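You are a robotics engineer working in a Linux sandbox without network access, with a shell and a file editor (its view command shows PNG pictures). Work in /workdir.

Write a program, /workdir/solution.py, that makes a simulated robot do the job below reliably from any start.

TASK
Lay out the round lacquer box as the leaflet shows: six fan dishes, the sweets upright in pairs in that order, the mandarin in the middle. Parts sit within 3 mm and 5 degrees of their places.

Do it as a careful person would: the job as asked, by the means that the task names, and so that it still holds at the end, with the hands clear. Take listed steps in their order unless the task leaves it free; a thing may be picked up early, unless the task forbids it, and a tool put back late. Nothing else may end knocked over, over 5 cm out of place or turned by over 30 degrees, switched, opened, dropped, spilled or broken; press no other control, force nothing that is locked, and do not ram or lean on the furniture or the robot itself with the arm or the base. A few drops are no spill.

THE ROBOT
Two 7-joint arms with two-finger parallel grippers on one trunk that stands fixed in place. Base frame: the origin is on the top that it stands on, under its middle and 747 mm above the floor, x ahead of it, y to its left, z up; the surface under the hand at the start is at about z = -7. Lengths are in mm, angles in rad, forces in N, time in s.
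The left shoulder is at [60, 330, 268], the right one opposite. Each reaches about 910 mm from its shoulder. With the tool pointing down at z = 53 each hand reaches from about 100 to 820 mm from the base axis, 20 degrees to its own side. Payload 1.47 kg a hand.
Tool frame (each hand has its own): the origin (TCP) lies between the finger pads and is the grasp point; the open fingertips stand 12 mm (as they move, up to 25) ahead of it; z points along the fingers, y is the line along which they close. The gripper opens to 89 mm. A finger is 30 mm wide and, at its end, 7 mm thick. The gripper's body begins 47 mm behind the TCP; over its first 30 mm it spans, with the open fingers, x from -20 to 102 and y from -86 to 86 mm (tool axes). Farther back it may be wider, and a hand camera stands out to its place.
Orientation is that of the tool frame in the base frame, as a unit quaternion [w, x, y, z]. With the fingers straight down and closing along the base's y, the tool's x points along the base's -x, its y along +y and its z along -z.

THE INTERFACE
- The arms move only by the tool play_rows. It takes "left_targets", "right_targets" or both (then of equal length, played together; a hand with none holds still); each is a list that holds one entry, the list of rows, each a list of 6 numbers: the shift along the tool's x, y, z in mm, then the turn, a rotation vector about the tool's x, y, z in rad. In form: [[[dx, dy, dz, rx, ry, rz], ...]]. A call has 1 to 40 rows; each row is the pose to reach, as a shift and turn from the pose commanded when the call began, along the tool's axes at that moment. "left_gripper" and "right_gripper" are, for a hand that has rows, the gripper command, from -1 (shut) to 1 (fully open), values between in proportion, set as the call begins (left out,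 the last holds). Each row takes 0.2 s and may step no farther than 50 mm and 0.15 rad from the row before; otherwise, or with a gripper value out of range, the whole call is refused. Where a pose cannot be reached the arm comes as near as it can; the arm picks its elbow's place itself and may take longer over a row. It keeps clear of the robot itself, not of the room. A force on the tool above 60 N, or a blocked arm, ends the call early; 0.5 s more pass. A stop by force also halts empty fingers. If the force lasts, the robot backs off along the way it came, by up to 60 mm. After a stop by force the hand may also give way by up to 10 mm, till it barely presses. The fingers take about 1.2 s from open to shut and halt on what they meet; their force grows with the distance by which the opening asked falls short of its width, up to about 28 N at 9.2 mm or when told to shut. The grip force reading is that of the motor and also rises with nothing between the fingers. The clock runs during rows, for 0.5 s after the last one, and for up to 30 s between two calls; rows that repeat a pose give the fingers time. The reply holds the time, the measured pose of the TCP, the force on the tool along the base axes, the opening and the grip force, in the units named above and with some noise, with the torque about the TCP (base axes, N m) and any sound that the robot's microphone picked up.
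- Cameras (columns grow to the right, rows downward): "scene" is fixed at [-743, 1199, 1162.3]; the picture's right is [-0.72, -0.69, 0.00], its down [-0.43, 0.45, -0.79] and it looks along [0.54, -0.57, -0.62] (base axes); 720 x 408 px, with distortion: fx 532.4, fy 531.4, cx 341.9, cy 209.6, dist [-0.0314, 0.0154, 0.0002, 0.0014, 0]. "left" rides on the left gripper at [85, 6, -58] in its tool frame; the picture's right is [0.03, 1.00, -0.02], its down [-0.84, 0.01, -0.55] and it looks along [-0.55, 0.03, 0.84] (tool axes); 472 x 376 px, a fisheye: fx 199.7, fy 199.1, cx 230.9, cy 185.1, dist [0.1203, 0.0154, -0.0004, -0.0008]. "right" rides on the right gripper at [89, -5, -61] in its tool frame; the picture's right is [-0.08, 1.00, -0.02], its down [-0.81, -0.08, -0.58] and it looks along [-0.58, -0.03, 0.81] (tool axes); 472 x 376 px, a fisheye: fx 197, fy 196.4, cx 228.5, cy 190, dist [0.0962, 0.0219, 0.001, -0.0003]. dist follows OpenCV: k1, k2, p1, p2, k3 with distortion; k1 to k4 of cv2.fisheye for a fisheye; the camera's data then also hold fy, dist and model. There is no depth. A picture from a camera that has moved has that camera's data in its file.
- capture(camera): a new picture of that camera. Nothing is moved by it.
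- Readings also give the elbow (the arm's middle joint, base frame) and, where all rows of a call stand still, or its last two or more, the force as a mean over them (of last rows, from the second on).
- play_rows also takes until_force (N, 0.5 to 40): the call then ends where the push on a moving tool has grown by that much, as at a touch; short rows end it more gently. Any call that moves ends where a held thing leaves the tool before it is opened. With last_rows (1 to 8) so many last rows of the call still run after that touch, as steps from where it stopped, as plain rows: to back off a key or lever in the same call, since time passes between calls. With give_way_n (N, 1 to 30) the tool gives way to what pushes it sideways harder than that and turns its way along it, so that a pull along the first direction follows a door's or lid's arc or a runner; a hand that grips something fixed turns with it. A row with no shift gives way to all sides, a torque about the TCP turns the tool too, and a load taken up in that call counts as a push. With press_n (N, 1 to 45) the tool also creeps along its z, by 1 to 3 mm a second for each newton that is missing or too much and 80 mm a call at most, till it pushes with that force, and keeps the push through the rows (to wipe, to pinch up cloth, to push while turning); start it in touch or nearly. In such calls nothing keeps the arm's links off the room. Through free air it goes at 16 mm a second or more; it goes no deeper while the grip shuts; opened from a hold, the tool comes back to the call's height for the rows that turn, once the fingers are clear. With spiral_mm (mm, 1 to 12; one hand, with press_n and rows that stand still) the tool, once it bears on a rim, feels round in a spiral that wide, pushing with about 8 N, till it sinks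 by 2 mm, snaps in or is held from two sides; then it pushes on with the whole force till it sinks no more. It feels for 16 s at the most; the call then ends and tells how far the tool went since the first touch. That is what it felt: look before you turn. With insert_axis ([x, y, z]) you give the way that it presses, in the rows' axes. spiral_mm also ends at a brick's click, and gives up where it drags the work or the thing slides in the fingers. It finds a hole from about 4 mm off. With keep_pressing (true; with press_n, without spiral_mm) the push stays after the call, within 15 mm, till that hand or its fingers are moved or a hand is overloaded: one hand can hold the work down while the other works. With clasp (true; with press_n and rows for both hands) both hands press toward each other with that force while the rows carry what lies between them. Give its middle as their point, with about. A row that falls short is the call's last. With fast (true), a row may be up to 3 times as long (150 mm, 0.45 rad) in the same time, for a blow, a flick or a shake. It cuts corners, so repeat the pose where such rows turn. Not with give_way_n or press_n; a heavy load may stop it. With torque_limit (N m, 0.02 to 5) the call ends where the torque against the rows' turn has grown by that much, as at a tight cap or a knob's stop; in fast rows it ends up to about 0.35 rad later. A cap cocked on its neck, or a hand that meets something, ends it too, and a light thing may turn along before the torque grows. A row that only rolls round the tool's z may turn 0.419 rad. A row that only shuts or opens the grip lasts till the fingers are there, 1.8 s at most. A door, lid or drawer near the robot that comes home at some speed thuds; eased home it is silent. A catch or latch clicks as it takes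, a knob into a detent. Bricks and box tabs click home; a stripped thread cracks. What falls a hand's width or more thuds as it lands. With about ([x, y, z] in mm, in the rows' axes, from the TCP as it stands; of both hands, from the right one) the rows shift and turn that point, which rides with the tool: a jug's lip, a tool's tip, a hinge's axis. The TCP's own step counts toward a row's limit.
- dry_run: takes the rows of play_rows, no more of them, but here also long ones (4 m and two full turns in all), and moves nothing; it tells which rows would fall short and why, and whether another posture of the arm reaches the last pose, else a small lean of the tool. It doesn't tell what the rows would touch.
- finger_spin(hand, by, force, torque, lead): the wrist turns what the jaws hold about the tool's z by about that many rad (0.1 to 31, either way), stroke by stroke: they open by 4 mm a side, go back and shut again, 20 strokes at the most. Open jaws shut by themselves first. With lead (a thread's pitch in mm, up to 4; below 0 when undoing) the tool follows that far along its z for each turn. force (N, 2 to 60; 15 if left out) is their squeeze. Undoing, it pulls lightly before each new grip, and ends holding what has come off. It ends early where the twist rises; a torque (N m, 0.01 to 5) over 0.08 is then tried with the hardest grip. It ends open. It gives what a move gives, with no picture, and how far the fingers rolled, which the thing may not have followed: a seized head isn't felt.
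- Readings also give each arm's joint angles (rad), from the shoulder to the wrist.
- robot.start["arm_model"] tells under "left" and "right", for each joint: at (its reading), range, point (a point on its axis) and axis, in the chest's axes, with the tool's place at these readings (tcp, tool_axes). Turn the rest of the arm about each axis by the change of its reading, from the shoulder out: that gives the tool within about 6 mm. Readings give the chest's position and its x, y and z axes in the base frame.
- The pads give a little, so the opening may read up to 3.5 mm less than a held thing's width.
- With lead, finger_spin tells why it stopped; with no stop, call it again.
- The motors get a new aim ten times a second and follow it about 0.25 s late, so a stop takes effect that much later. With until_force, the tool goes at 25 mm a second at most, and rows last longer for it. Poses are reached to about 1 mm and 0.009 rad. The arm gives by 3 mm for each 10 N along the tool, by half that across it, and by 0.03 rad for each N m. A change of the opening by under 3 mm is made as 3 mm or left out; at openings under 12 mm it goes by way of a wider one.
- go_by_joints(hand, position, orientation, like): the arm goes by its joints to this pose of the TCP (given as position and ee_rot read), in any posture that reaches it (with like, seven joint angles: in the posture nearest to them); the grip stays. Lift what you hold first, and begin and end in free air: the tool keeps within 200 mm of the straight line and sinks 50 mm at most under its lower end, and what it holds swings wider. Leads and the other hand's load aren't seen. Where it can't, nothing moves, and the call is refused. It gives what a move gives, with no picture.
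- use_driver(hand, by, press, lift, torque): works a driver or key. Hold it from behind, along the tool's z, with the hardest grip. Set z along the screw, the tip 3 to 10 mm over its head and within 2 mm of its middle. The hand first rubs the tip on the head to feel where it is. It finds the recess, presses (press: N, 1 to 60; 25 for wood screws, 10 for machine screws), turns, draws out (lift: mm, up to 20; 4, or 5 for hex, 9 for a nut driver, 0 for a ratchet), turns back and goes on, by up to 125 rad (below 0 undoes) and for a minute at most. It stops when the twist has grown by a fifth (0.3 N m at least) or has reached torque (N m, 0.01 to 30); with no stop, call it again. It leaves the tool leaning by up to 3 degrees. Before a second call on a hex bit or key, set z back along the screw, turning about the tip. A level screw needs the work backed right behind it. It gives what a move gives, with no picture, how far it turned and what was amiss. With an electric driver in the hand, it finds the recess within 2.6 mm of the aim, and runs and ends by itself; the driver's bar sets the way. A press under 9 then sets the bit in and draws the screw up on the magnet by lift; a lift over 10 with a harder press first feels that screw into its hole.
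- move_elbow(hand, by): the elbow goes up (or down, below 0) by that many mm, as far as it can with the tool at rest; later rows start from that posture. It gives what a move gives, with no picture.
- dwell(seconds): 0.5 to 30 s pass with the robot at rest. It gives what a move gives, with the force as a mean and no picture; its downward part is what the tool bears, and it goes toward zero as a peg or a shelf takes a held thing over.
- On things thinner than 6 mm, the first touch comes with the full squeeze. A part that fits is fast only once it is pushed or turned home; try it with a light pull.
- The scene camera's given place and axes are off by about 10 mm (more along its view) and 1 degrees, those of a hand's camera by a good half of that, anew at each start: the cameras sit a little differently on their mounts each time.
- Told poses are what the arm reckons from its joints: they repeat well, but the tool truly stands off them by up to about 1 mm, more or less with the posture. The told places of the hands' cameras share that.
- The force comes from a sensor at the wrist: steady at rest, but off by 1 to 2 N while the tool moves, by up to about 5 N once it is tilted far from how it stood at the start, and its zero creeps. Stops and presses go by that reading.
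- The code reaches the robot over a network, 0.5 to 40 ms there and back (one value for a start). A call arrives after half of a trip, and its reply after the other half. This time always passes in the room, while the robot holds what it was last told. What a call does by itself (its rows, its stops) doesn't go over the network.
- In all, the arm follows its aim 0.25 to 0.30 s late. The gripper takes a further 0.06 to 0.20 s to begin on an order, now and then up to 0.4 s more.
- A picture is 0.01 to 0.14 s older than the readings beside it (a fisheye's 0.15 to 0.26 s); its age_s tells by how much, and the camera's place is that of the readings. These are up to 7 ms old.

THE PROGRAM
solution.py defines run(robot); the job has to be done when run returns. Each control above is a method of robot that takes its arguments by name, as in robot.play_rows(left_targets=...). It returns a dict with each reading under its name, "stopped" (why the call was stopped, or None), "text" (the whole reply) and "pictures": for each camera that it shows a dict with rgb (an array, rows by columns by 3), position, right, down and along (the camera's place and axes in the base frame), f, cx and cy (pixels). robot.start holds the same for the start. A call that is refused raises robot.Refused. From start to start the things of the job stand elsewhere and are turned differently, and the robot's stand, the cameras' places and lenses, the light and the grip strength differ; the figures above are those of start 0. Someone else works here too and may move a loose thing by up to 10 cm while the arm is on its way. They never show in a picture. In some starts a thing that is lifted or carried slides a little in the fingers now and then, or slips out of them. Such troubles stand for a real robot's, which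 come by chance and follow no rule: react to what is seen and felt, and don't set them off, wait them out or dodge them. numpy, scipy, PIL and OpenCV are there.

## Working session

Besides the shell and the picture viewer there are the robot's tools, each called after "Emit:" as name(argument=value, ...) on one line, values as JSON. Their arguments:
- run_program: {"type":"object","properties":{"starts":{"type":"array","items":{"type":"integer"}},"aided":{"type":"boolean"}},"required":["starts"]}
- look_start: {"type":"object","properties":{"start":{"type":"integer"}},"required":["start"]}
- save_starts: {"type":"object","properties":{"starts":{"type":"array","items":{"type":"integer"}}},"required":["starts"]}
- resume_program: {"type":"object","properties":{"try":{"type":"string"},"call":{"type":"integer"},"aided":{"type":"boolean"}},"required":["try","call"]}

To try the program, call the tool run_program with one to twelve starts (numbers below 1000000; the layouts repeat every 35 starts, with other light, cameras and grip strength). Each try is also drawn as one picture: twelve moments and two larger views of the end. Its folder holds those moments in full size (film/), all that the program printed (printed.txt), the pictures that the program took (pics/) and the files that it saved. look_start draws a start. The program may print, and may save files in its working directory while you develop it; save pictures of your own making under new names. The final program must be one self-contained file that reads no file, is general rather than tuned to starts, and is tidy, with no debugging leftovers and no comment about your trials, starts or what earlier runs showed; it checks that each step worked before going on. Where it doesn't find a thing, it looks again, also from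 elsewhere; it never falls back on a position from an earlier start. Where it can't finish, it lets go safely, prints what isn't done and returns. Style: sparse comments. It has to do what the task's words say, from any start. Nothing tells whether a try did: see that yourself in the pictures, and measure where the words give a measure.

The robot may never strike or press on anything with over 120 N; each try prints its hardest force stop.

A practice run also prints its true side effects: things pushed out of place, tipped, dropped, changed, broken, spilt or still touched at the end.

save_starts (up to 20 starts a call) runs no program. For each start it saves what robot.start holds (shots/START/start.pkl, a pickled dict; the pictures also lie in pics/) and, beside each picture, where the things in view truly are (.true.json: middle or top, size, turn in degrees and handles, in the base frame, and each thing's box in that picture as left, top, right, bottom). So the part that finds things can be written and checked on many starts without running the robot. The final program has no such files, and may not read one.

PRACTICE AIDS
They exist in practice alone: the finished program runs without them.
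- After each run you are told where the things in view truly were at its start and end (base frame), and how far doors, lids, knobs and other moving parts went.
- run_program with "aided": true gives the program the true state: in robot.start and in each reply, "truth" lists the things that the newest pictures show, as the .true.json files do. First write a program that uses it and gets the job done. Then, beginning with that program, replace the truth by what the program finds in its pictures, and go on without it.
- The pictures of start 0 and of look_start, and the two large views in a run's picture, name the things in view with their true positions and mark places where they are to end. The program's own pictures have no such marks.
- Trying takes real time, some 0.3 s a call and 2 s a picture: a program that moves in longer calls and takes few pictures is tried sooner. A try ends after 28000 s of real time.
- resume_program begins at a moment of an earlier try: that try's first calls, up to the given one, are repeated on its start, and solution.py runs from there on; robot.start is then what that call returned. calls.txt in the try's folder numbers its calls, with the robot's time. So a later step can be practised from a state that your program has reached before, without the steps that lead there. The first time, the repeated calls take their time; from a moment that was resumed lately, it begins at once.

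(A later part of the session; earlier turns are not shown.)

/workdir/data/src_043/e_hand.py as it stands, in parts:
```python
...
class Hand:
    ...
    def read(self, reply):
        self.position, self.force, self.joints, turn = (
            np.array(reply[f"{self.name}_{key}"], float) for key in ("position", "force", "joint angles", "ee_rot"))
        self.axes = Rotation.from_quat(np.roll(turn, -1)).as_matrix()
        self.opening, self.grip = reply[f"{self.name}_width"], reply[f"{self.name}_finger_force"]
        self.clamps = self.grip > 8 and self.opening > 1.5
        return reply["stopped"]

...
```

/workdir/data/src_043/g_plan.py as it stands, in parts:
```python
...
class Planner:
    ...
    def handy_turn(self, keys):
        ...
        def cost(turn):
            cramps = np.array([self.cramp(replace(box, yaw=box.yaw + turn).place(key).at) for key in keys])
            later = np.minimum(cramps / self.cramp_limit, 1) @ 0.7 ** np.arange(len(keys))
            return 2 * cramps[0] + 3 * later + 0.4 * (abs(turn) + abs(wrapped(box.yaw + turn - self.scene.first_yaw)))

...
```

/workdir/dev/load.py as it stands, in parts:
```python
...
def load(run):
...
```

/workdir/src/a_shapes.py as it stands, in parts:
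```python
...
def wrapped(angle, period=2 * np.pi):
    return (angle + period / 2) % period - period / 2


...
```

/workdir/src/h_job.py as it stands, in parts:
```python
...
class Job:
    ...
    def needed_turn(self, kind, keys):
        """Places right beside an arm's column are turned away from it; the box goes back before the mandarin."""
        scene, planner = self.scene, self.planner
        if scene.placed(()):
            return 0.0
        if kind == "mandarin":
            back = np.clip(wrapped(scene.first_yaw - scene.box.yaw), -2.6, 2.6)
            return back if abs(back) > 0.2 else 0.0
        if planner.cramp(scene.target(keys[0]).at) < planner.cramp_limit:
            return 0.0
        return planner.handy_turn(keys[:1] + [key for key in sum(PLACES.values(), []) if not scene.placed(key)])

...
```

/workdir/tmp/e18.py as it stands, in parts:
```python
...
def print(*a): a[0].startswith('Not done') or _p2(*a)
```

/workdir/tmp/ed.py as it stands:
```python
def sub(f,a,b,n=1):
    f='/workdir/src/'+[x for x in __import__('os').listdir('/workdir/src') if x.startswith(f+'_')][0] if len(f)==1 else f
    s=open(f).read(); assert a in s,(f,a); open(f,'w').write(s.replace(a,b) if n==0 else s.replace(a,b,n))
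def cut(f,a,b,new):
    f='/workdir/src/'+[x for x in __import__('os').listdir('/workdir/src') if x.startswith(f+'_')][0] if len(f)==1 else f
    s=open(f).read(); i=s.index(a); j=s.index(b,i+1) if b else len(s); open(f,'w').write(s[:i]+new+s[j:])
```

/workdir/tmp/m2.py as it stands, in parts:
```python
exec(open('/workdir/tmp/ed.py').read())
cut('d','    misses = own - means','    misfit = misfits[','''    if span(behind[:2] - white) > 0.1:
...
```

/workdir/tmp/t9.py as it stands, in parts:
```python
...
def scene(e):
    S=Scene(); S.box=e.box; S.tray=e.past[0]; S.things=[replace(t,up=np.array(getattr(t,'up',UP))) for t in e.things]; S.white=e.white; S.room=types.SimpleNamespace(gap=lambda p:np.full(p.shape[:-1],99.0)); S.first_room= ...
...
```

View /workdir/tmp/b.png

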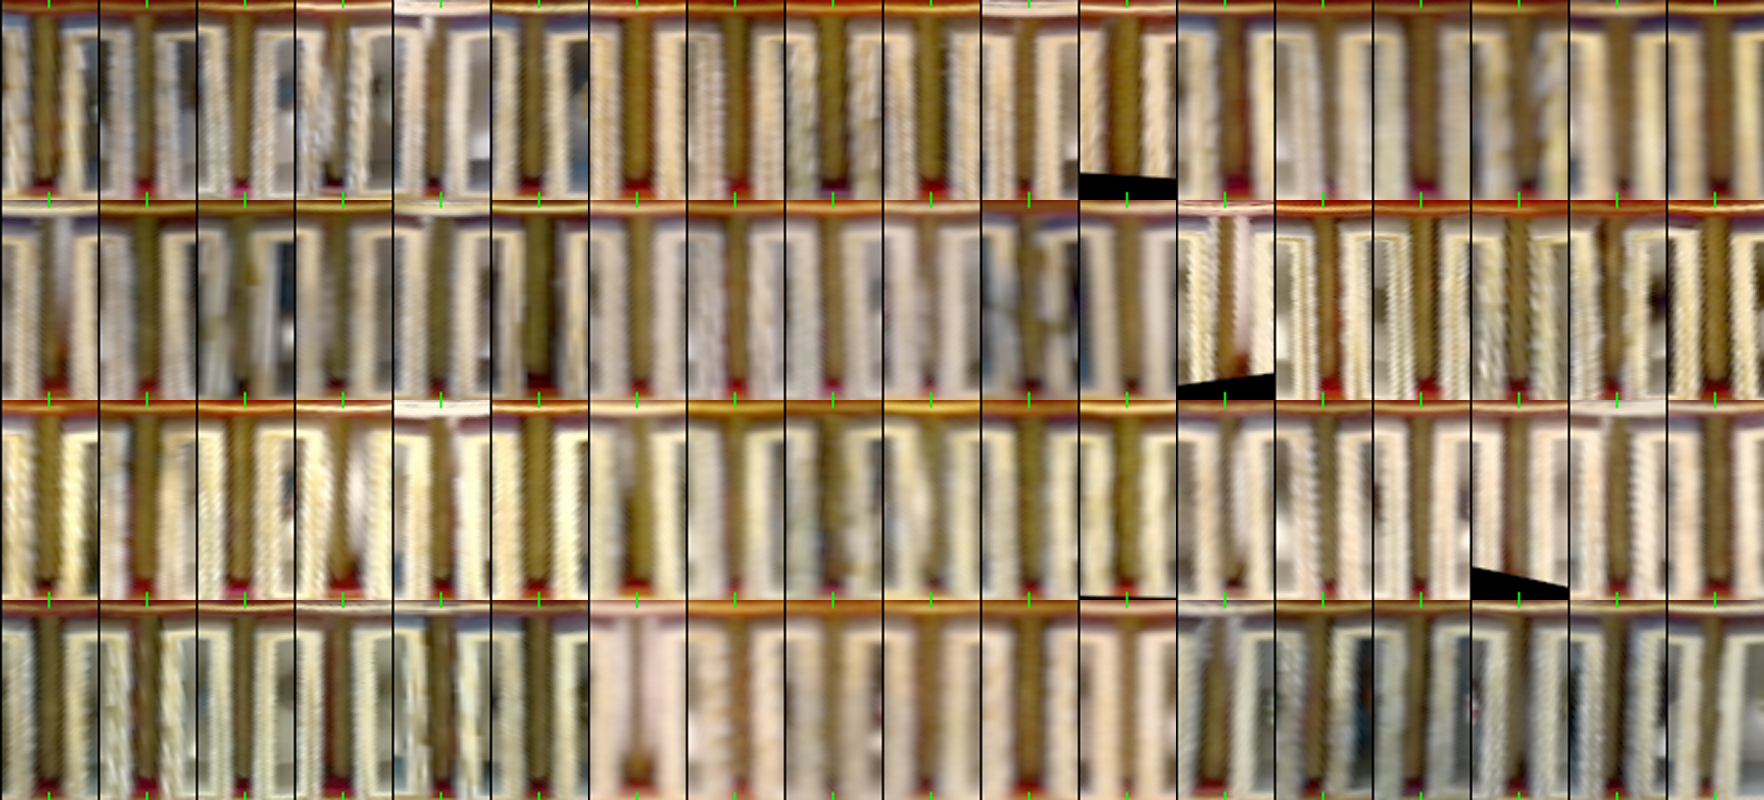

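```bash
cd /workdir && cat > tmp/d2.py <<'E'
import pickle,sys,numpy as np
np.set_printoptions(precision=1,suppress=True,linewidth=170)
for name in sys.argv[1:]:
    L=pickle.load(open(f'/workdir/runs/{name}/log.pkl','rb')); print(name); last=None; y=None
    for i,(n,k,r) in enumerate(L):
        T=r.get('truth') or []
        b=[t for t in T if 'lacquer' in t['name']]
        if not b: continue
        b=b[0]; y=b['yaw'] if y is None else y+(b['yaw']-y+180)%360-180; d=[np.array(t['centre'][:2])-b['centre'][:2] for t in T if 'dish' in t['name'] and t['centre'][2]<b['centre'][2]+11]; d=[x for x in d if np.hypot(*x)<100]
        a=np.array([np.degrees(np.arctan2(x[1],x[0]))-y for x in d]); c=np.round(a/60); e=np.full(6,np.nan); e[(c%6).astype(int)]=a-60*c
        key=(tuple(b['centre']),y,len(d))
        if len(d)>=5 and key!=last: print(i,b['centre'],y,b['tilt'],e,'%.2f'%np.nanmean(e)); last=key
E
python tmp/d2.py 044_start170 044_start153 | awk 'NR<100' | cut -c1-110
```

```text
044_start170
273 [240.0, -434.0, -1.0] -94.0 0 [ 0.8  0.7  0.9 -0.8  nan  0.2] 0.39
291 [242.0, -433.0, -1.0] -78.0 0 [-0.1  0.6  0.2 -0.8  nan  0.2] 0.02
292 [242.0, -432.0, -1.0] -61.0 0 [-0.3  0.2  0.6 -1.   nan  0.6] 0.00
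293 [241.0, -432.0, -1.0] -43.0 0 [-0.3  0.4 -0.5 -1.4  nan  0.1] -0.33
294 [241.0, -431.0, -1.0] -26.0 0 [-0.9  0.3 -0.9 -0.9  nan -0.1] -0.49
295 [240.0, -430.0, -1.0] -9.0 0 [-0.5 -0.5 -1.8 -1.4  nan -0.1] -0.85
296 [240.0, -430.0, -1.0] 8.0 0 [ 0.   0.3 -0.2 -0.9  nan  0.3] -0.08
297 [239.0, -430.0, -1.0] 25.0 0 [-0.6  0.3 -0.4 -0.6  nan  0. ] -0.25
331 [239.0, -430.0, -1.0] 25.0 0 [ 0.2  0.3 -0.4 -0.6  0.3  0.7] 0.07
494 [239.0, -430.0, -1.0] 25.0 0 [ nan  0.3 -0.4 -0.6  0.3  0.7] 0.05
507 [239.0, -430.0, -1.0] 25.0 0 [ 0.2  0.3 -0.4 -0.6  0.3  0.7] 0.07
542 [241.0, -433.0, -1.0] 11.0 0 [ 0.2  0.6  0.1 -0.8 -0.2  0.6] 0.09
543 [239.0, -434.0, -1.0] -5.0 0 [-0.5  0.  -0.6 -0.6  0.7  0.2] -0.13
544 [238.0, -433.0, -1.0] -23.0 0 [-0.4  0.2 -0.7 -0.7  0.2  0.1] -0.22
545 [238.0, -434.0, -1.0] -40.0 0 [-0.5  0.2  0.5 -0.  -0.1 -0.2] -0.02
546 [237.0, -433.0, -1.0] -57.0 0 [-0.4  0.1  0.1  0.3  0.1  0.1] 0.05
547 [237.0, -432.0, -1.0] -75.0 0 [0.2 0.8 0.  1.2 1.5 1.1] 0.79
548 [237.0, -433.0, -1.0] -92.0 0 [-0.4  0.5  1.1  1.2  0.9  0.7] 0.66
758 [238.0, -436.0, -1.0] -106.0 0 [0.1 0.4 0.4 0.8 1.6 1.2] 0.75
759 [237.0, -437.0, -1.0] -123.0 0 [0.4 1.  0.6 0.8 1.  0.6] 0.74
760 [236.0, -437.0, -1.0] -141.0 0 [1.  0.5 0.8 1.5 1.4 1.8] 1.17
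761 [235.0, -436.0, -1.0] -158.0 0 [ 0.4  0.2 -0.3  0.7  1.7  1.9] 0.76
762 [234.0, -435.0, -1.0] -175.0 0 [0.6 0.6 0.4 0.5 0.9 0.4] 0.56
763 [233.0, -435.0, -1.0] -192.0 0 [1.  0.9 0.4 0.8 1.5 1.4] 1.01
764 [233.0, -434.0, -1.0] -209.0 0 [1.  1.2 0.6 0.3 0.5 1.4] 0.83
938 [234.0, -437.0, -1.0] -223.0 0 [ 0.8  1.2 -0.5  0.2 -0.1  1.1] 0.46
939 [233.0, -437.0, -1.0] -240.0 0 [ 0.4  0.8  0.3  0.4 -0.8  0.3] 0.23
940 [232.0, -438.0, -1.0] -257.0 0 [ 0.5  0.3 -0.2  0.7  0.3  0.9] 0.39
941 [232.0, -437.0, -1.0] -275.0 0 [1.  1.7 0.9 1.1 0.7 1.2] 1.10
942 [231.0, -437.0, -1.0] -292.0 0 [1.1 1.4 1.5 1.1 0.3 0.7] 1.00
943 [231.0, -437.0, -1.0] -309.0 0 [1.2 0.7 0.4 0.1 0.2 1.1] 0.61
944 [230.0, -436.0, -1.0] -326.0 0 [1.  0.7 0.8 0.3 0.8 1.6] 0.87
1041 [231.0, -438.0, -1.0] -339.0 0 [0.2 1.1 1.2 0.7 0.3 0.7] 0.70
1042 [231.0, -440.0, -1.0] -355.0 0 [-0.2  1.3  1.1  0.5 -0.2  0.4] 0.48
1043 [230.0, -439.0, -1.0] -372.0 0 [0.1 1.5 1.2 1.  0.9 0.4] 0.84
1044 [229.0, -439.0, -1.0] -388.0 0 [0.  1.3 0.4 0.4 0.6 1.2] 0.63
1045 [228.0, -438.0, -1.0] -404.0 0 [-0.4 -0.1  0.3  0.7  0.7  1.3] 0.42
1046 [229.0, -439.0, -1.0] -420.0 0 [-0.6  0.8  1.3  1.1  0.   0.3] 0.49
1047 [227.0, -437.0, -1.0] -436.0 0 [-0.5  0.8  0.4  0.4  0.8  0.4] 0.40
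1048 [227.0, -436.0, -1.0] -453.0 0 [0.6 1.5 1.7 1.4 0.8 1. ] 1.17
044_start153
210 [277.0, -326.0, 8.0] 92.0 0 [1.  0.8 nan 0.2 1.1 0.2] 0.66
230 [277.0, -326.0, 8.0] 93.0 0 [-0.  -0.6  nan -0.8  0.1 -0.8] -0.40
232 [277.0, -322.0, 8.0] 106.0 0 [-1.1 -1.8  nan -0.2 -0.2 -0.5] -0.75
233 [277.0, -322.0, 8.0] 121.0 0 [-0.4 -1.   nan -0.4 -0.3 -0.2] -0.46
234 [276.0, -323.0, 8.0] 136.0 0 [-0.5 -1.1  nan -0.5  0.6 -0.2] -0.34
235 [275.0, -322.0, 8.0] 151.0 0 [-0.2 -0.8  nan -0.6  0.2 -0.3] -0.32
236 [274.0, -322.0, 8.0] 166.0 0 [-0.2 -1.   nan -1.1 -0.5 -0.2] -0.59
273 [274.0, -322.0, 8.0] 166.0 0 [-0.2 -1.   0.3 -0.9  0.  -0.2] -0.32
626 [277.0, -321.0, 8.0] 181.0 0 [-0.3 -1.2  0.2 -0.3  0.8 -0.2] -0.15
627 [276.0, -321.0, 8.0] 199.0 0 [-1.  -1.8 -0.3 -0.3 -0.  -0.9] -0.73
628 [277.0, -319.0, 8.0] 216.0 0 [-0.5 -1.6 -0.6 -0.5  0.7 -0.3] -0.45
629 [276.0, -319.0, 8.0] 233.0 0 [-1.2 -1.7 -0.5 -0.2  0.3 -1. ] -0.72
630 [274.0, -318.0, 8.0] 250.0 0 [-0.3 -1.2 -0.3 -1.   0.3 -0.3] -0.47
631 [273.0, -319.0, 8.0] 267.0 0 [ 0.  -0.9  0.6  0.1  0.5 -0.1] 0.03
632 [272.0, -318.0, 8.0] 284.0 0 [ 0.  -1.3 -0.1  0.2  1.1 -0. ] -0.01
864 [272.0, -319.0, 8.0] 284.0 0 [ 0.2 -0.3 -0.  -0.7  0.4 -0.6] -0.18
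902 [274.0, -318.0, 8.0] 299.0 0 [-0.1 -0.5  0.2 -0.2  0.3 -0.8] -0.19
903 [274.0, -317.0, 8.0] 316.0 0 [-0.5 -1.1 -0.2  0.   0.3 -0.7] -0.35
904 [274.0, -317.0, 8.0] 333.0 0 [-0.9 -1.2 -0.8 -1.2 -0.5 -1.5] -1.02
905 [273.0, -317.0, 8.0] 349.0 0 [-0.2 -0.9 -1.  -0.9 -0.3 -0.3] -0.60
906 [272.0, -316.0, 8.0] 365.0 0 [ 0.2 -0.9 -0.5  0.2  0.7  0.1] -0.03
907 [272.0, -316.0, 8.0] 382.0 0 [-0.1 -0.9 -0.2 -0.1  0.6 -0.8] -0.23
908 [271.0, -316.0, 8.0] 399.0 0 [-0.3 -0.9 -0.9 -0.8 -0.1 -0.9] -0.67
909 [270.0, -316.0, 8.0] 415.0 0 [-0.5 -0.7 -0.9 -0.5  0.2 -0.1] -0.44
910 [271.0, -317.0, 8.0] 432.0 0 [-0.2 -1.2 -0.8 -0.7 -0.1 -0.8] -0.64
936 [271.0, -315.0, 8.0] 440.0 0 [-0.4 -1.4 -1.3 -1.2 -0.3  0.6] -0.68
937 [270.0, -315.0, 8.0] 451.0 0 [-1.7 -1.2 -0.8 -1.  -0.8 -0.8] -1.06
```

```bash
cd /workdir && for r in 042_start83 042_start85 043_start135 044_start135 044_start143 044_start151 039_start50 039_start59; do python tmp/d2.py $r | sed -E 's/\[[^]]*\]//g' | awk 'NF==1{printf "\n%s: ",$1;next}{printf "%d:%.1f ",$2,$NF}'; done
```

```text
042_start83: 93:0.5 108:0.1 123:0.2 138:0.4 153:0.0 168:0.1 169:-0.3 169:-0.2 169:-0.0 183:0.1 198:0.4 213:0.5 228:0.5 243:0.6 258:0.6 273:0.3 274:-0.2 289:-0.6 305:-0.0 322:-0.3 339:-0.6 355:-0.4 371:0.0 388:-0.1 404:0.1 421:-0.0 435:-0.3 451:-0.1 
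042_start85: 168:0.1 184:-0.4 201:0.0 218:0.0 235:0.3 253:-0.6 270:-0.6 287:-0.3 287:-0.0 287:-0.2 272:-0.0 255:-0.1 237:0.2 221:-0.3 203:0.1 186:0.2 169:-0.1 169:-0.3 169:-0.3 185:-0.5 202:-0.0 219:-0.1 236:-0.3 253:0.0 271:-0.8 288:-0.5 274:-0.5 256:0.4 239:0.1 222:0.1 205:-0.1 188:-0.1 171:-0.3 
043_start135: -96:0.0 -81:-0.5 -64:-0.1 -47:-0.4 -30:0.1 -12:-0.8 4:-0.1 22:-0.7 22:-0.9 22:-0.5 22:-0.6 22:-0.6 22:-0.6 22:-0.9 22:-0.8 22:-0.6 8:-0.7 -10:-0.1 -27:0.2 -44:-0.3 -61:0.4 -79:0.6 -95:-0.2 -95:-0.3 -96:0.6 -96:0.8 -110:-0.2 -127:0.0 -144:0.1 -162:1.1 -179:1.0 -196:0.7 -213:0.7 -213:0.7 -196:-0.0 -180:0.5 -163:0.4 -146:0.7 -129:0.2 -113:0.7 -96:0.6 
044_start135: -95:0.4 -80:0.1 -63:0.6 -46:0.5 -28:-0.6 -11:-0.4 6:-0.7 23:-0.5 24:-0.5 23:-0.1 9:0.2 -8:0.2 -25:-0.1 -42:0.1 -60:0.8 -76:0.1 -94:0.7 -94:0.6 -94:0.6 -107:-0.3 -125:0.1 -142:0.0 -159:0.0 -177:0.7 -194:0.9 -211:0.5 -211:0.5 -211:0.5 -211:0.6 -194:0.1 -177:-0.3 -161:0.2 -144:0.1 -127:-0.3 -111:0.2 -94:-0.4 -94:-0.3 
044_start143: -96:-0.2 -83:-0.3 -68:-0.6 -53:-0.6 -38:-0.4 -23:-0.6 -23:-0.4 -38:-0.1 -56:0.7 -73:0.6 -90:0.3 -107:0.0 -124:0.1 -141:0.1 -154:0.0 -169:0.0 -184:0.2 -184:0.2 -171:-0.1 -156:-0.4 -142:0.3 -127:0.1 -112:-0.1 -97:-0.2 
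044_start151: -99:-0.0 -86:-0.5 -71:-0.2 -56:-0.1 -41:0.0 -41:-0.0 -29:0.1 -14:0.3 2:0.0 17:-0.1 32:-0.2 18:0.1 2:-0.4 -15:0.2 -31:-0.0 -48:0.1 -64:-0.5 -81:0.4 -97:-0.4 
039_start50: 168:-0.3 183:-0.1 200:0.2 218:-0.7 235:-0.5 252:-0.6 269:-0.1 286:0.1 286:0.4 286:0.3 286:0.4 286:0.2 286:0.3 286:0.2 286:0.3 272:0.1 255:-0.5 237:0.4 220:0.1 203:0.2 186:-0.0 169:-0.2 169:-0.2 184:0.3 202:-0.4 219:-0.1 236:0.2 253:0.5 270:0.1 288:-0.4 273:0.3 256:-0.4 238:0.3 221:0.5 204:0.3 187:-0.3 170:0.1 
039_start59: -199:0.1 -199:0.1 -199:-0.1 -199:-0.0 -183:-0.4 -166:-0.1 -149:-0.1 -132:0.1 -115:0.3 -98:0.2 -80:-0.7 -80:-0.6 -80:-0.6 -80:-0.5 -95:-0.1 -113:0.8 -130:0.5 -147:0.1 -164:0.3 -181:0.2 -199:1.0 -183:0.7 -166:0.4 -149:0.4 -132:0.4 -115:0.1 -99:0.6 -82:0.3 
```

```bash
cd /workdir && python - <<'E'
exec(open('tmp/ed.py').read())
sub('h',"np.clip(wrapped(scene.first_yaw - scene.box.yaw), -2.6, 2.6)","np.clip(scene.first_yaw - scene.box.yaw, -2.6, 2.6)")
sub('h','''"""Places right beside an arm's column are turned away from it; the box goes back before the mandarin."""''','''"""Places right beside an arm's column are turned away from it.

        Before the mandarin the box goes back the way it came, as the dishes creep in their play while it turns.
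        """''')
sub('g',"abs(wrapped(box.yaw + turn - self.scene.first_yaw))","abs(box.yaw + turn - self.scene.first_yaw)")
E
W=170 ./nt 044_start156 120 650 | grep -v "dry\|GUESS" | cut -c1-150
```

```text
120/p34 held (array([0.8, 0.1, -1.]), 0)
121/p34 lower 0.63 [0.2 0.4 -0.5] None
123/p34 lower 2.83 [-0.1 0.6 0.1] stop4 
125/p34 grip 64.93 65.60 0.00
130/p35 box True 0.90 E[-0.4 -0.7 0.6] 0.7deg
130/p35 track dish True 1.00 E[-1. -0.6 0.1] 0.2deg
130/p35 MISS dish (2,) True [-0.3 -1.2] E[-1. -0.6 0.1] 0.2deg
131/p35 PLAN dish left 0.35 [144.6 110.2 34.3 3.7 0.] (3,) [362.2 78.3 41.4 3.6 0.] [0. -1. -34.3] 70.93
136/p36 track dish True 1.00 E[-1.1 -0.2 1.] 0.2deg
139/p36 lower 3.98 [0. 0.9 1.] stop3 
139/p36 PRINT Trying again: the fingers met something beside the dish
166/p43 CONFIRM dish True [146.8 40.5 0.] None lean0 s0.96 true (0, array([-1.8, -1.5, -10.9]))
167/p43 PLAN dish left 0.36 [146.2 39.7 34.3 3.8 0.] (3,) [362.2 78.3 41.4 3.6 0.] [0. -1. -34.3] 70.93
172/p44 track dish True 1.00 E[-0.1 -0.9 1.] -0.1deg
174/p44 lower 0.08 [0.1 0.2 -0.3] None
176/p44 grip 46.93 57.60 25.90
179/p45 box True 0.56 E[-0.5 -0.9 0.3] 0.7deg
180/p45 held (array([-0.5, -1. , -0.4]), 0)
181/p45 lower -0.24 [0. 0.5 -0.7] None
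183/p45 lower 2.66 [0. 0.5 0.2] stop4 
185/p45 grip 64.93 65.60 0.10
190/p46 box True 0.96 E[-0.1 -0.3 -0.1] 0.7deg
190/p46 track dish True 1.00 E[-0.4 0.1 -0.6] 0.2deg
190/p46 MISS dish (3,) True [-0.1 0.5] E[-0.4 0.1 -0.6] 0.2deg
191/p46 PLAN dish left 0.40 [371.4 356. 34.3 1.9 0.] (1,) [400.2 -47.5 40.7 1.7 0.] [0. -1. -34.3] 70.93
195/p47 track dish True 0.95 E[-0.2 -1.7 1.] 0.1deg
197/p47 lower 0.48 [0.2 0.7 -0.3] None
199/p47 grip 46.93 57.60 27.50
202/p48 box True 0.61 E[-1.8 0.4 -0.7] 0.7deg
203/p48 held (array([0.4, -1.4, -0.1]), 0)
204/p48 lower -0.28 [0.1 0.5 -0.3] None
206/p48 lower 3.12 [0. 0.3 0.1] stop4 
208/p48 grip 64.93 65.20 0.00
213/p49 box True 0.94 E[-1.6 -0.3 -0.6] 0.6deg
213/p49 track dish True 1.00 E[-1.1 -0.4 -1.1] 0.6deg
213/p49 MISS dish (1,) True [0.3 0.4] E[-1.1 -0.4 -1.1] 0.6deg
215/p49 straighten [0.5 -0.6 -0. 2.4 -0. 1.1 0.]
216/p49 PLAN dish left 0.50 [414. 195.2 34.3 2.2 0.] (0,) [325.7 -69.2 40.2 0.7 0.] [0. -1. -34.3] 70.93
220/p50 track dish True 0.90 E[-0.1 -0.6 1.] 0.5deg
222/p50 lower -0.42 [-0.1 0.6 -0.3] None
224/p50 grip 46.93 57.60 25.60
227/p51 box True 0.58 E[-0.2 0. -0.] 1.0deg
228/p51 held (array([1.4, -0.7, -1.7]), 0)
229/p51 lower 0.06 [-0.1 0.8 -0.7] None
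231/p51 lower 4.26 [-0.3 0.6 -0.9] stop5 
233/p51 grip 64.93 65.60 0.10
238/p52 box True 0.91 E[-0.4 -0.3 0.4] 0.7deg
238/p52 track dish True 1.00 E[0.2 -0.8 -0.1] 0.6deg
238/p52 MISS dish (0,) True [0.9 1.] E[0.2 -0.8 -0.1] 0.6deg
239/p52 PLAN dish left 0.56 [517.8 455.8 34.3 1.1 0.] (4,) [289.2 56.8 41.2 1.7 0.] [0. 1. -34.3] 70.93
245/p53 track dish True 0.98 E[-0.1 -1.3 1.] 0.8deg
247/p53 lower -0.62 [0.2 0.7 -0.2] None
249/p53 grip 46.93 57.60 27.90
252/p54 box True 0.86 E[0.7 0.5 -0.2] 0.4deg
253/p54 held (array([3.9, -1.1, -1.3]), 0)
255/p54 lower 6.72 [-0.3 0.7 0.7] stop3 
257/p54 lower 24.72 [-0.1 0.7 0.4] stop4 
262/p54 lower 11.72 [-0.1 0.7 0.1] stop3 
266/p54 lower 11.82 [-0.6 0.7 0.5] stop3 
270/p54 lower 11.22 [-0.3 0.7 0.4] stop3 
274/p54 lower 11.32 [0.1 0.6 0.1] stop3 
274/p54 PRINT Trying again: the dish does not go into its place
279/p54 lower 0.08 [-0.1 0.6 0.] None
281/p54 grip 63.93 64.40 0.10
304/p61 CONFIRM dish True [519.2 459.3 0.] None lean0 s0.99 true (0, array([3.8, 0.7, -10.9]))
305/p61 PLAN dish left 0.54 [520.1 459. 34.3 4.2 0.] (4,) [290.7 58. 40.6 4.8 0.] [0. -1. -34.3] 70.93
309/p62 track dish True 0.92 E[-2.1 -1.2 1.] 1.0deg
311/p62 lower -0.02 [0.1 0.9 -0.2] None
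313/p62 grip 46.93 57.60 26.90
316/p63 box True 0.62 E[-0.2 -0.2 0.4] 0.6deg
317/p63 held (array([-0.7, 0.3, -0.4]), 0)
318/p63 lower -0.28 [0.1 0.9 -0.5] None
320/p63 lower 2.52 [-0.7 1.3 0.7] stop4 
322/p63 grip 64.93 65.60 0.00
327/p64 box True 0.90 E[0.1 0.5 -0.6] 0.4deg
327/p64 track dish True 1.00 E[-1.4 0.1 -1.1] 0.4deg
327/p64 MISS dish (4,) True [-0.7 0.2] E[-1.4 0.1 -1.1] 0.4deg
328/p64 PLAN dish left 2.72 [194.5 447.3 38.1 1.2 0.3] (5,) [273.1 -19.2 44. 6. 0.3] [-3.4 -1. -38.1] 70.93
334/p65 track dish True 1.00 E[-0.2 -1. 1.] 0.6deg
336/p65 lower -0.45 [0.1 0.7 0.1] None
338/p65 grip 46.93 56.00 28.50
346/p66 box True 0.86 E[-0.1 0. -0.5] 0.3deg
347/p66 held (array([1.3, 1.3, -6.8]), 6)
348/p66 lower 0.33 [0.1 0.6 -0.2] None
351/p66 lower 11.33 [-0.8 0.9 0.1] stop2 
356/p66 lower 12.03 [-0.7 0.8 0.4] stop3 
360/p66 lower 11.23 [-1.1 0.8 0.1] stop3 
365/p66 lower 8.33 [0.1 0.8 0.4] stop4 
369/p66 lower 11.33 [-2.6 0.6 1.3] stop3 
369/p66 PRINT Trying again: the dish does not go into its place
379/p66 lower 8.55 [0.1 1.1 0.2] stop3 
381/p66 grip 63.93 64.00 0.10
404/p73 CONFIRM dish True [194.2 448.1 0.] None lean0 s0.93 true (0, array([-2.2, 0.9, -10.9]))
405/p73 PLAN dish left 4.77 [222.7 434.6 39.4 1. 0.2] (5,) [242.3 -3.3 45.5 5.8 0.2] [14.5 28. -39.4] 18.69
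412/p74 track dish True 1.00 E[-0.2 -1.6 1.] -0.4deg
414/p74 lower 0.00 [0.1 0.8 0.] None
416/p74 grip -5.31 4.40 26.40
420/p75 box True 0.92 E[-0.2 0.4 0.6] 0.3deg
421/p75 held (array([3.3, -1.7, -6.8]), 4)
422/p75 lower -0.03 [-0.2 0.9 0.] None
424/p75 lower 13.07 [0. 1.1 0.4] stop4 
428/p75 lower 13.07 [-0.1 1. 0.5] stop3 
432/p75 lower 9.67 [-0.1 1.5 0.6] stop3 
436/p75 lower 11.27 [0.1 1.3 0.8] stop4 
440/p75 lower 10.97 [-0.7 0.9 0.1] stop2 
440/p75 PRINT Trying again: the dish does not go into its place
446/p75 lower 5.40 [0.2 0.8 0.6] stop3 
448/p75 grip 11.69 12.00 0.00
471/p82 CONFIRM dish True [194.6 452.4 0.] None lean0 s0.95 true (0, array([-2.6, 0.6, -10.9]))
472/p82 PLAN dish left 3.77 [193. 455.7 36.8 1. 0.2] (5,) [273.8 -19.3 43.9 6. 0.2] [-3.5 -1. -36.8] 70.93
479/p83 track dish True 1.00 E[-0. -1.1 1.] -0.2deg
481/p83 lower -0.17 [0. 1. 0.3] None
483/p83 grip 46.93 57.60 27.00
487/p84 box True 0.90 E[0. 0.1 0.2] 0.3deg
487/p84 held (array([3.6, 0.9, -13.8]), 9)
489/p84 lower 3.60 [-0.2 0.8 0.] stop3 
491/p84 lower 21.40 [-0.6 1.1 0.8] stop4 
496/p84 lower 20.90 [-0.5 0.8 0.3] stop4 
500/p84 lower 20.10 [-0.4 1. 0.1] stop2 
504/p84 lower 18.00 [-1.2 0.8 0.6] stop3 
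508/p84 lower 19.80 [-0.4 0.9 0.4] stop4 
508/p84 PRINT Trying again: the dish does not go into its place
515/p84 lower 6.33 [-0.4 1. 0.] stop4 
517/p84 grip 63.93 63.60 0.00
540/p91 CONFIRM dish True [193.7 455.1 0.] None lean0 s0.93 true (0, array([-2.7, 0.9, -10.9]))
541/p91 PLAN dish left 4.82 [215.5 480.6 36.9 4.2 0.] (5,) [257.2 -46.7 43.6 3.2 0.] [18.5 -28. -36.9] 18.69
545/p92 track dish True 1.00 E[-0.4 -0.9 1.] 0.0deg
547/p92 lower 0.20 [0. 0.7 0.3] None
549/p92 grip -5.31 4.40 26.10
554/p93 box True 0.53 E[-0.2 2. -0.7] 0.7deg
555/p93 held (array([-0.6, 0.5, -7.3]), 5)
556/p93 lower 0.11 [-0.3 0.8 -0.1] None
558/p93 lower 7.51 [-0.2 0.7 0.7] stop5 
562/p93 lower 7.61 [-0.3 1. 1.1] stop4 
566/p93 lower 7.21 [-0.3 0.8 0.3] stop5 
570/p93 lower 6.51 [-0.1 1. 0.] stop6 
574/p93 lower 6.31 [-0.9 1. 1.1] stop5 
574/p93 PRINT Trying again: the dish does not go into its place
581/p93 lower 2.20 [0. 0.6 1.1] stop4 
583/p93 grip 11.69 12.00 0.10
606/p100 CONFIRM dish True [194.3 454.9 0.] None lean0 s0.98 true (0, array([-2.3, 1.1, -10.9]))
607/p100 PLAN dish left 4.68 [193.2 458.3 36.8 0.8 0.2] (5,) [274. -19.2 42.7 6. 0.2] [-3.5 -1. -36.8] 70.93
611/p101 track dish True 0.93 E[0.4 -1.5 1.] -0.2deg
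613/p101 lower 0.63 [0.1 0.8 0.4] None
615/p101 grip 46.93 57.60 26.10
619/p102 box True 0.86 E[0.4 0.1 0.5] 0.3deg
620/p102 held (array([1.2, 0.5, -1.3]), 0)
621/p102 lower -0.08 [-0.1 0.7 -0.1] None
623/p102 lower 2.92 [-0.1 0.9 0.8] stop5 
625/p102 grip 64.93 65.20 0.10
630/p103 box True 0.94 E[0.1 0.7 0.2] 0.5deg
630/p103 track dish True 0.99 E[-0.2 0.2 -0.3] 0.1deg
630/p103 MISS dish (5,) True [0.1 0.4] E[-0.2 0.2 -0.3] 0.1deg
633/p103 PLAN sesam right 1.14 [267.1 -177.4 37.7 3.7 0.] (0, 1) [337.5 -71.5 44.3 2.2 0.] [-8. 0. -33.8] 42.14
637/p104 track cocoa True 1.00 1.13 0.99 E[-0.3 0.5 0.3]
637/p104 track sesam True 0.93 1.23 0.61 E[0.1 -0.5 0.3]
639/p104 lower 1.76 [-0.2 -0.4 -0.6] None
642/p104 grip 26.54 27.20 0.20
647/p104 PINCH 0.00 [0.2, 0.8, 0.5, 0.2, 0.0, 0.3]
650/p105 box True 0.87 E[-0.4 -0.1 0.4] 0.6deg
```

```bash
cd /workdir && ./mk final && grep -n "#" solution.py | cut -c1-170; grep -n "open(\|pickle\|truth\|print(" solution.py; python -m pyflakes solution.py 2>&1 | head; mkdir -p data/src_045 && cp src/*.py data/src_045/
```

```text
2235 solution.py
18:# Sizes for a box of radius 120; they are all scaled by the box as measured.
25:# A finger is a flat plate with a rib on its back that begins a little above the tip.
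28:# From the leaflet: one pair to a dish, anticlockwise from the dish on the right.
35:# Against white: log(red / green), log(blue / green), log(green), and how far each may stray.
47:# The step in colour across an outline is at least this; it tells the mandarin from the leaflet's pictures.
50:# The brightness of a cookie's cracked top varies by more percent than this, that of its underside by less.
1736:    # Looking
1922:    # Moving things
2187:            print(f"Trying again: {trouble}")
2228:        print(f"Giving up: {trouble}")
2235:            print(f"Not done: {kind}, {len(wrong)} of {len(keys)} not in place")
python3.13: No module named pyflakes
```

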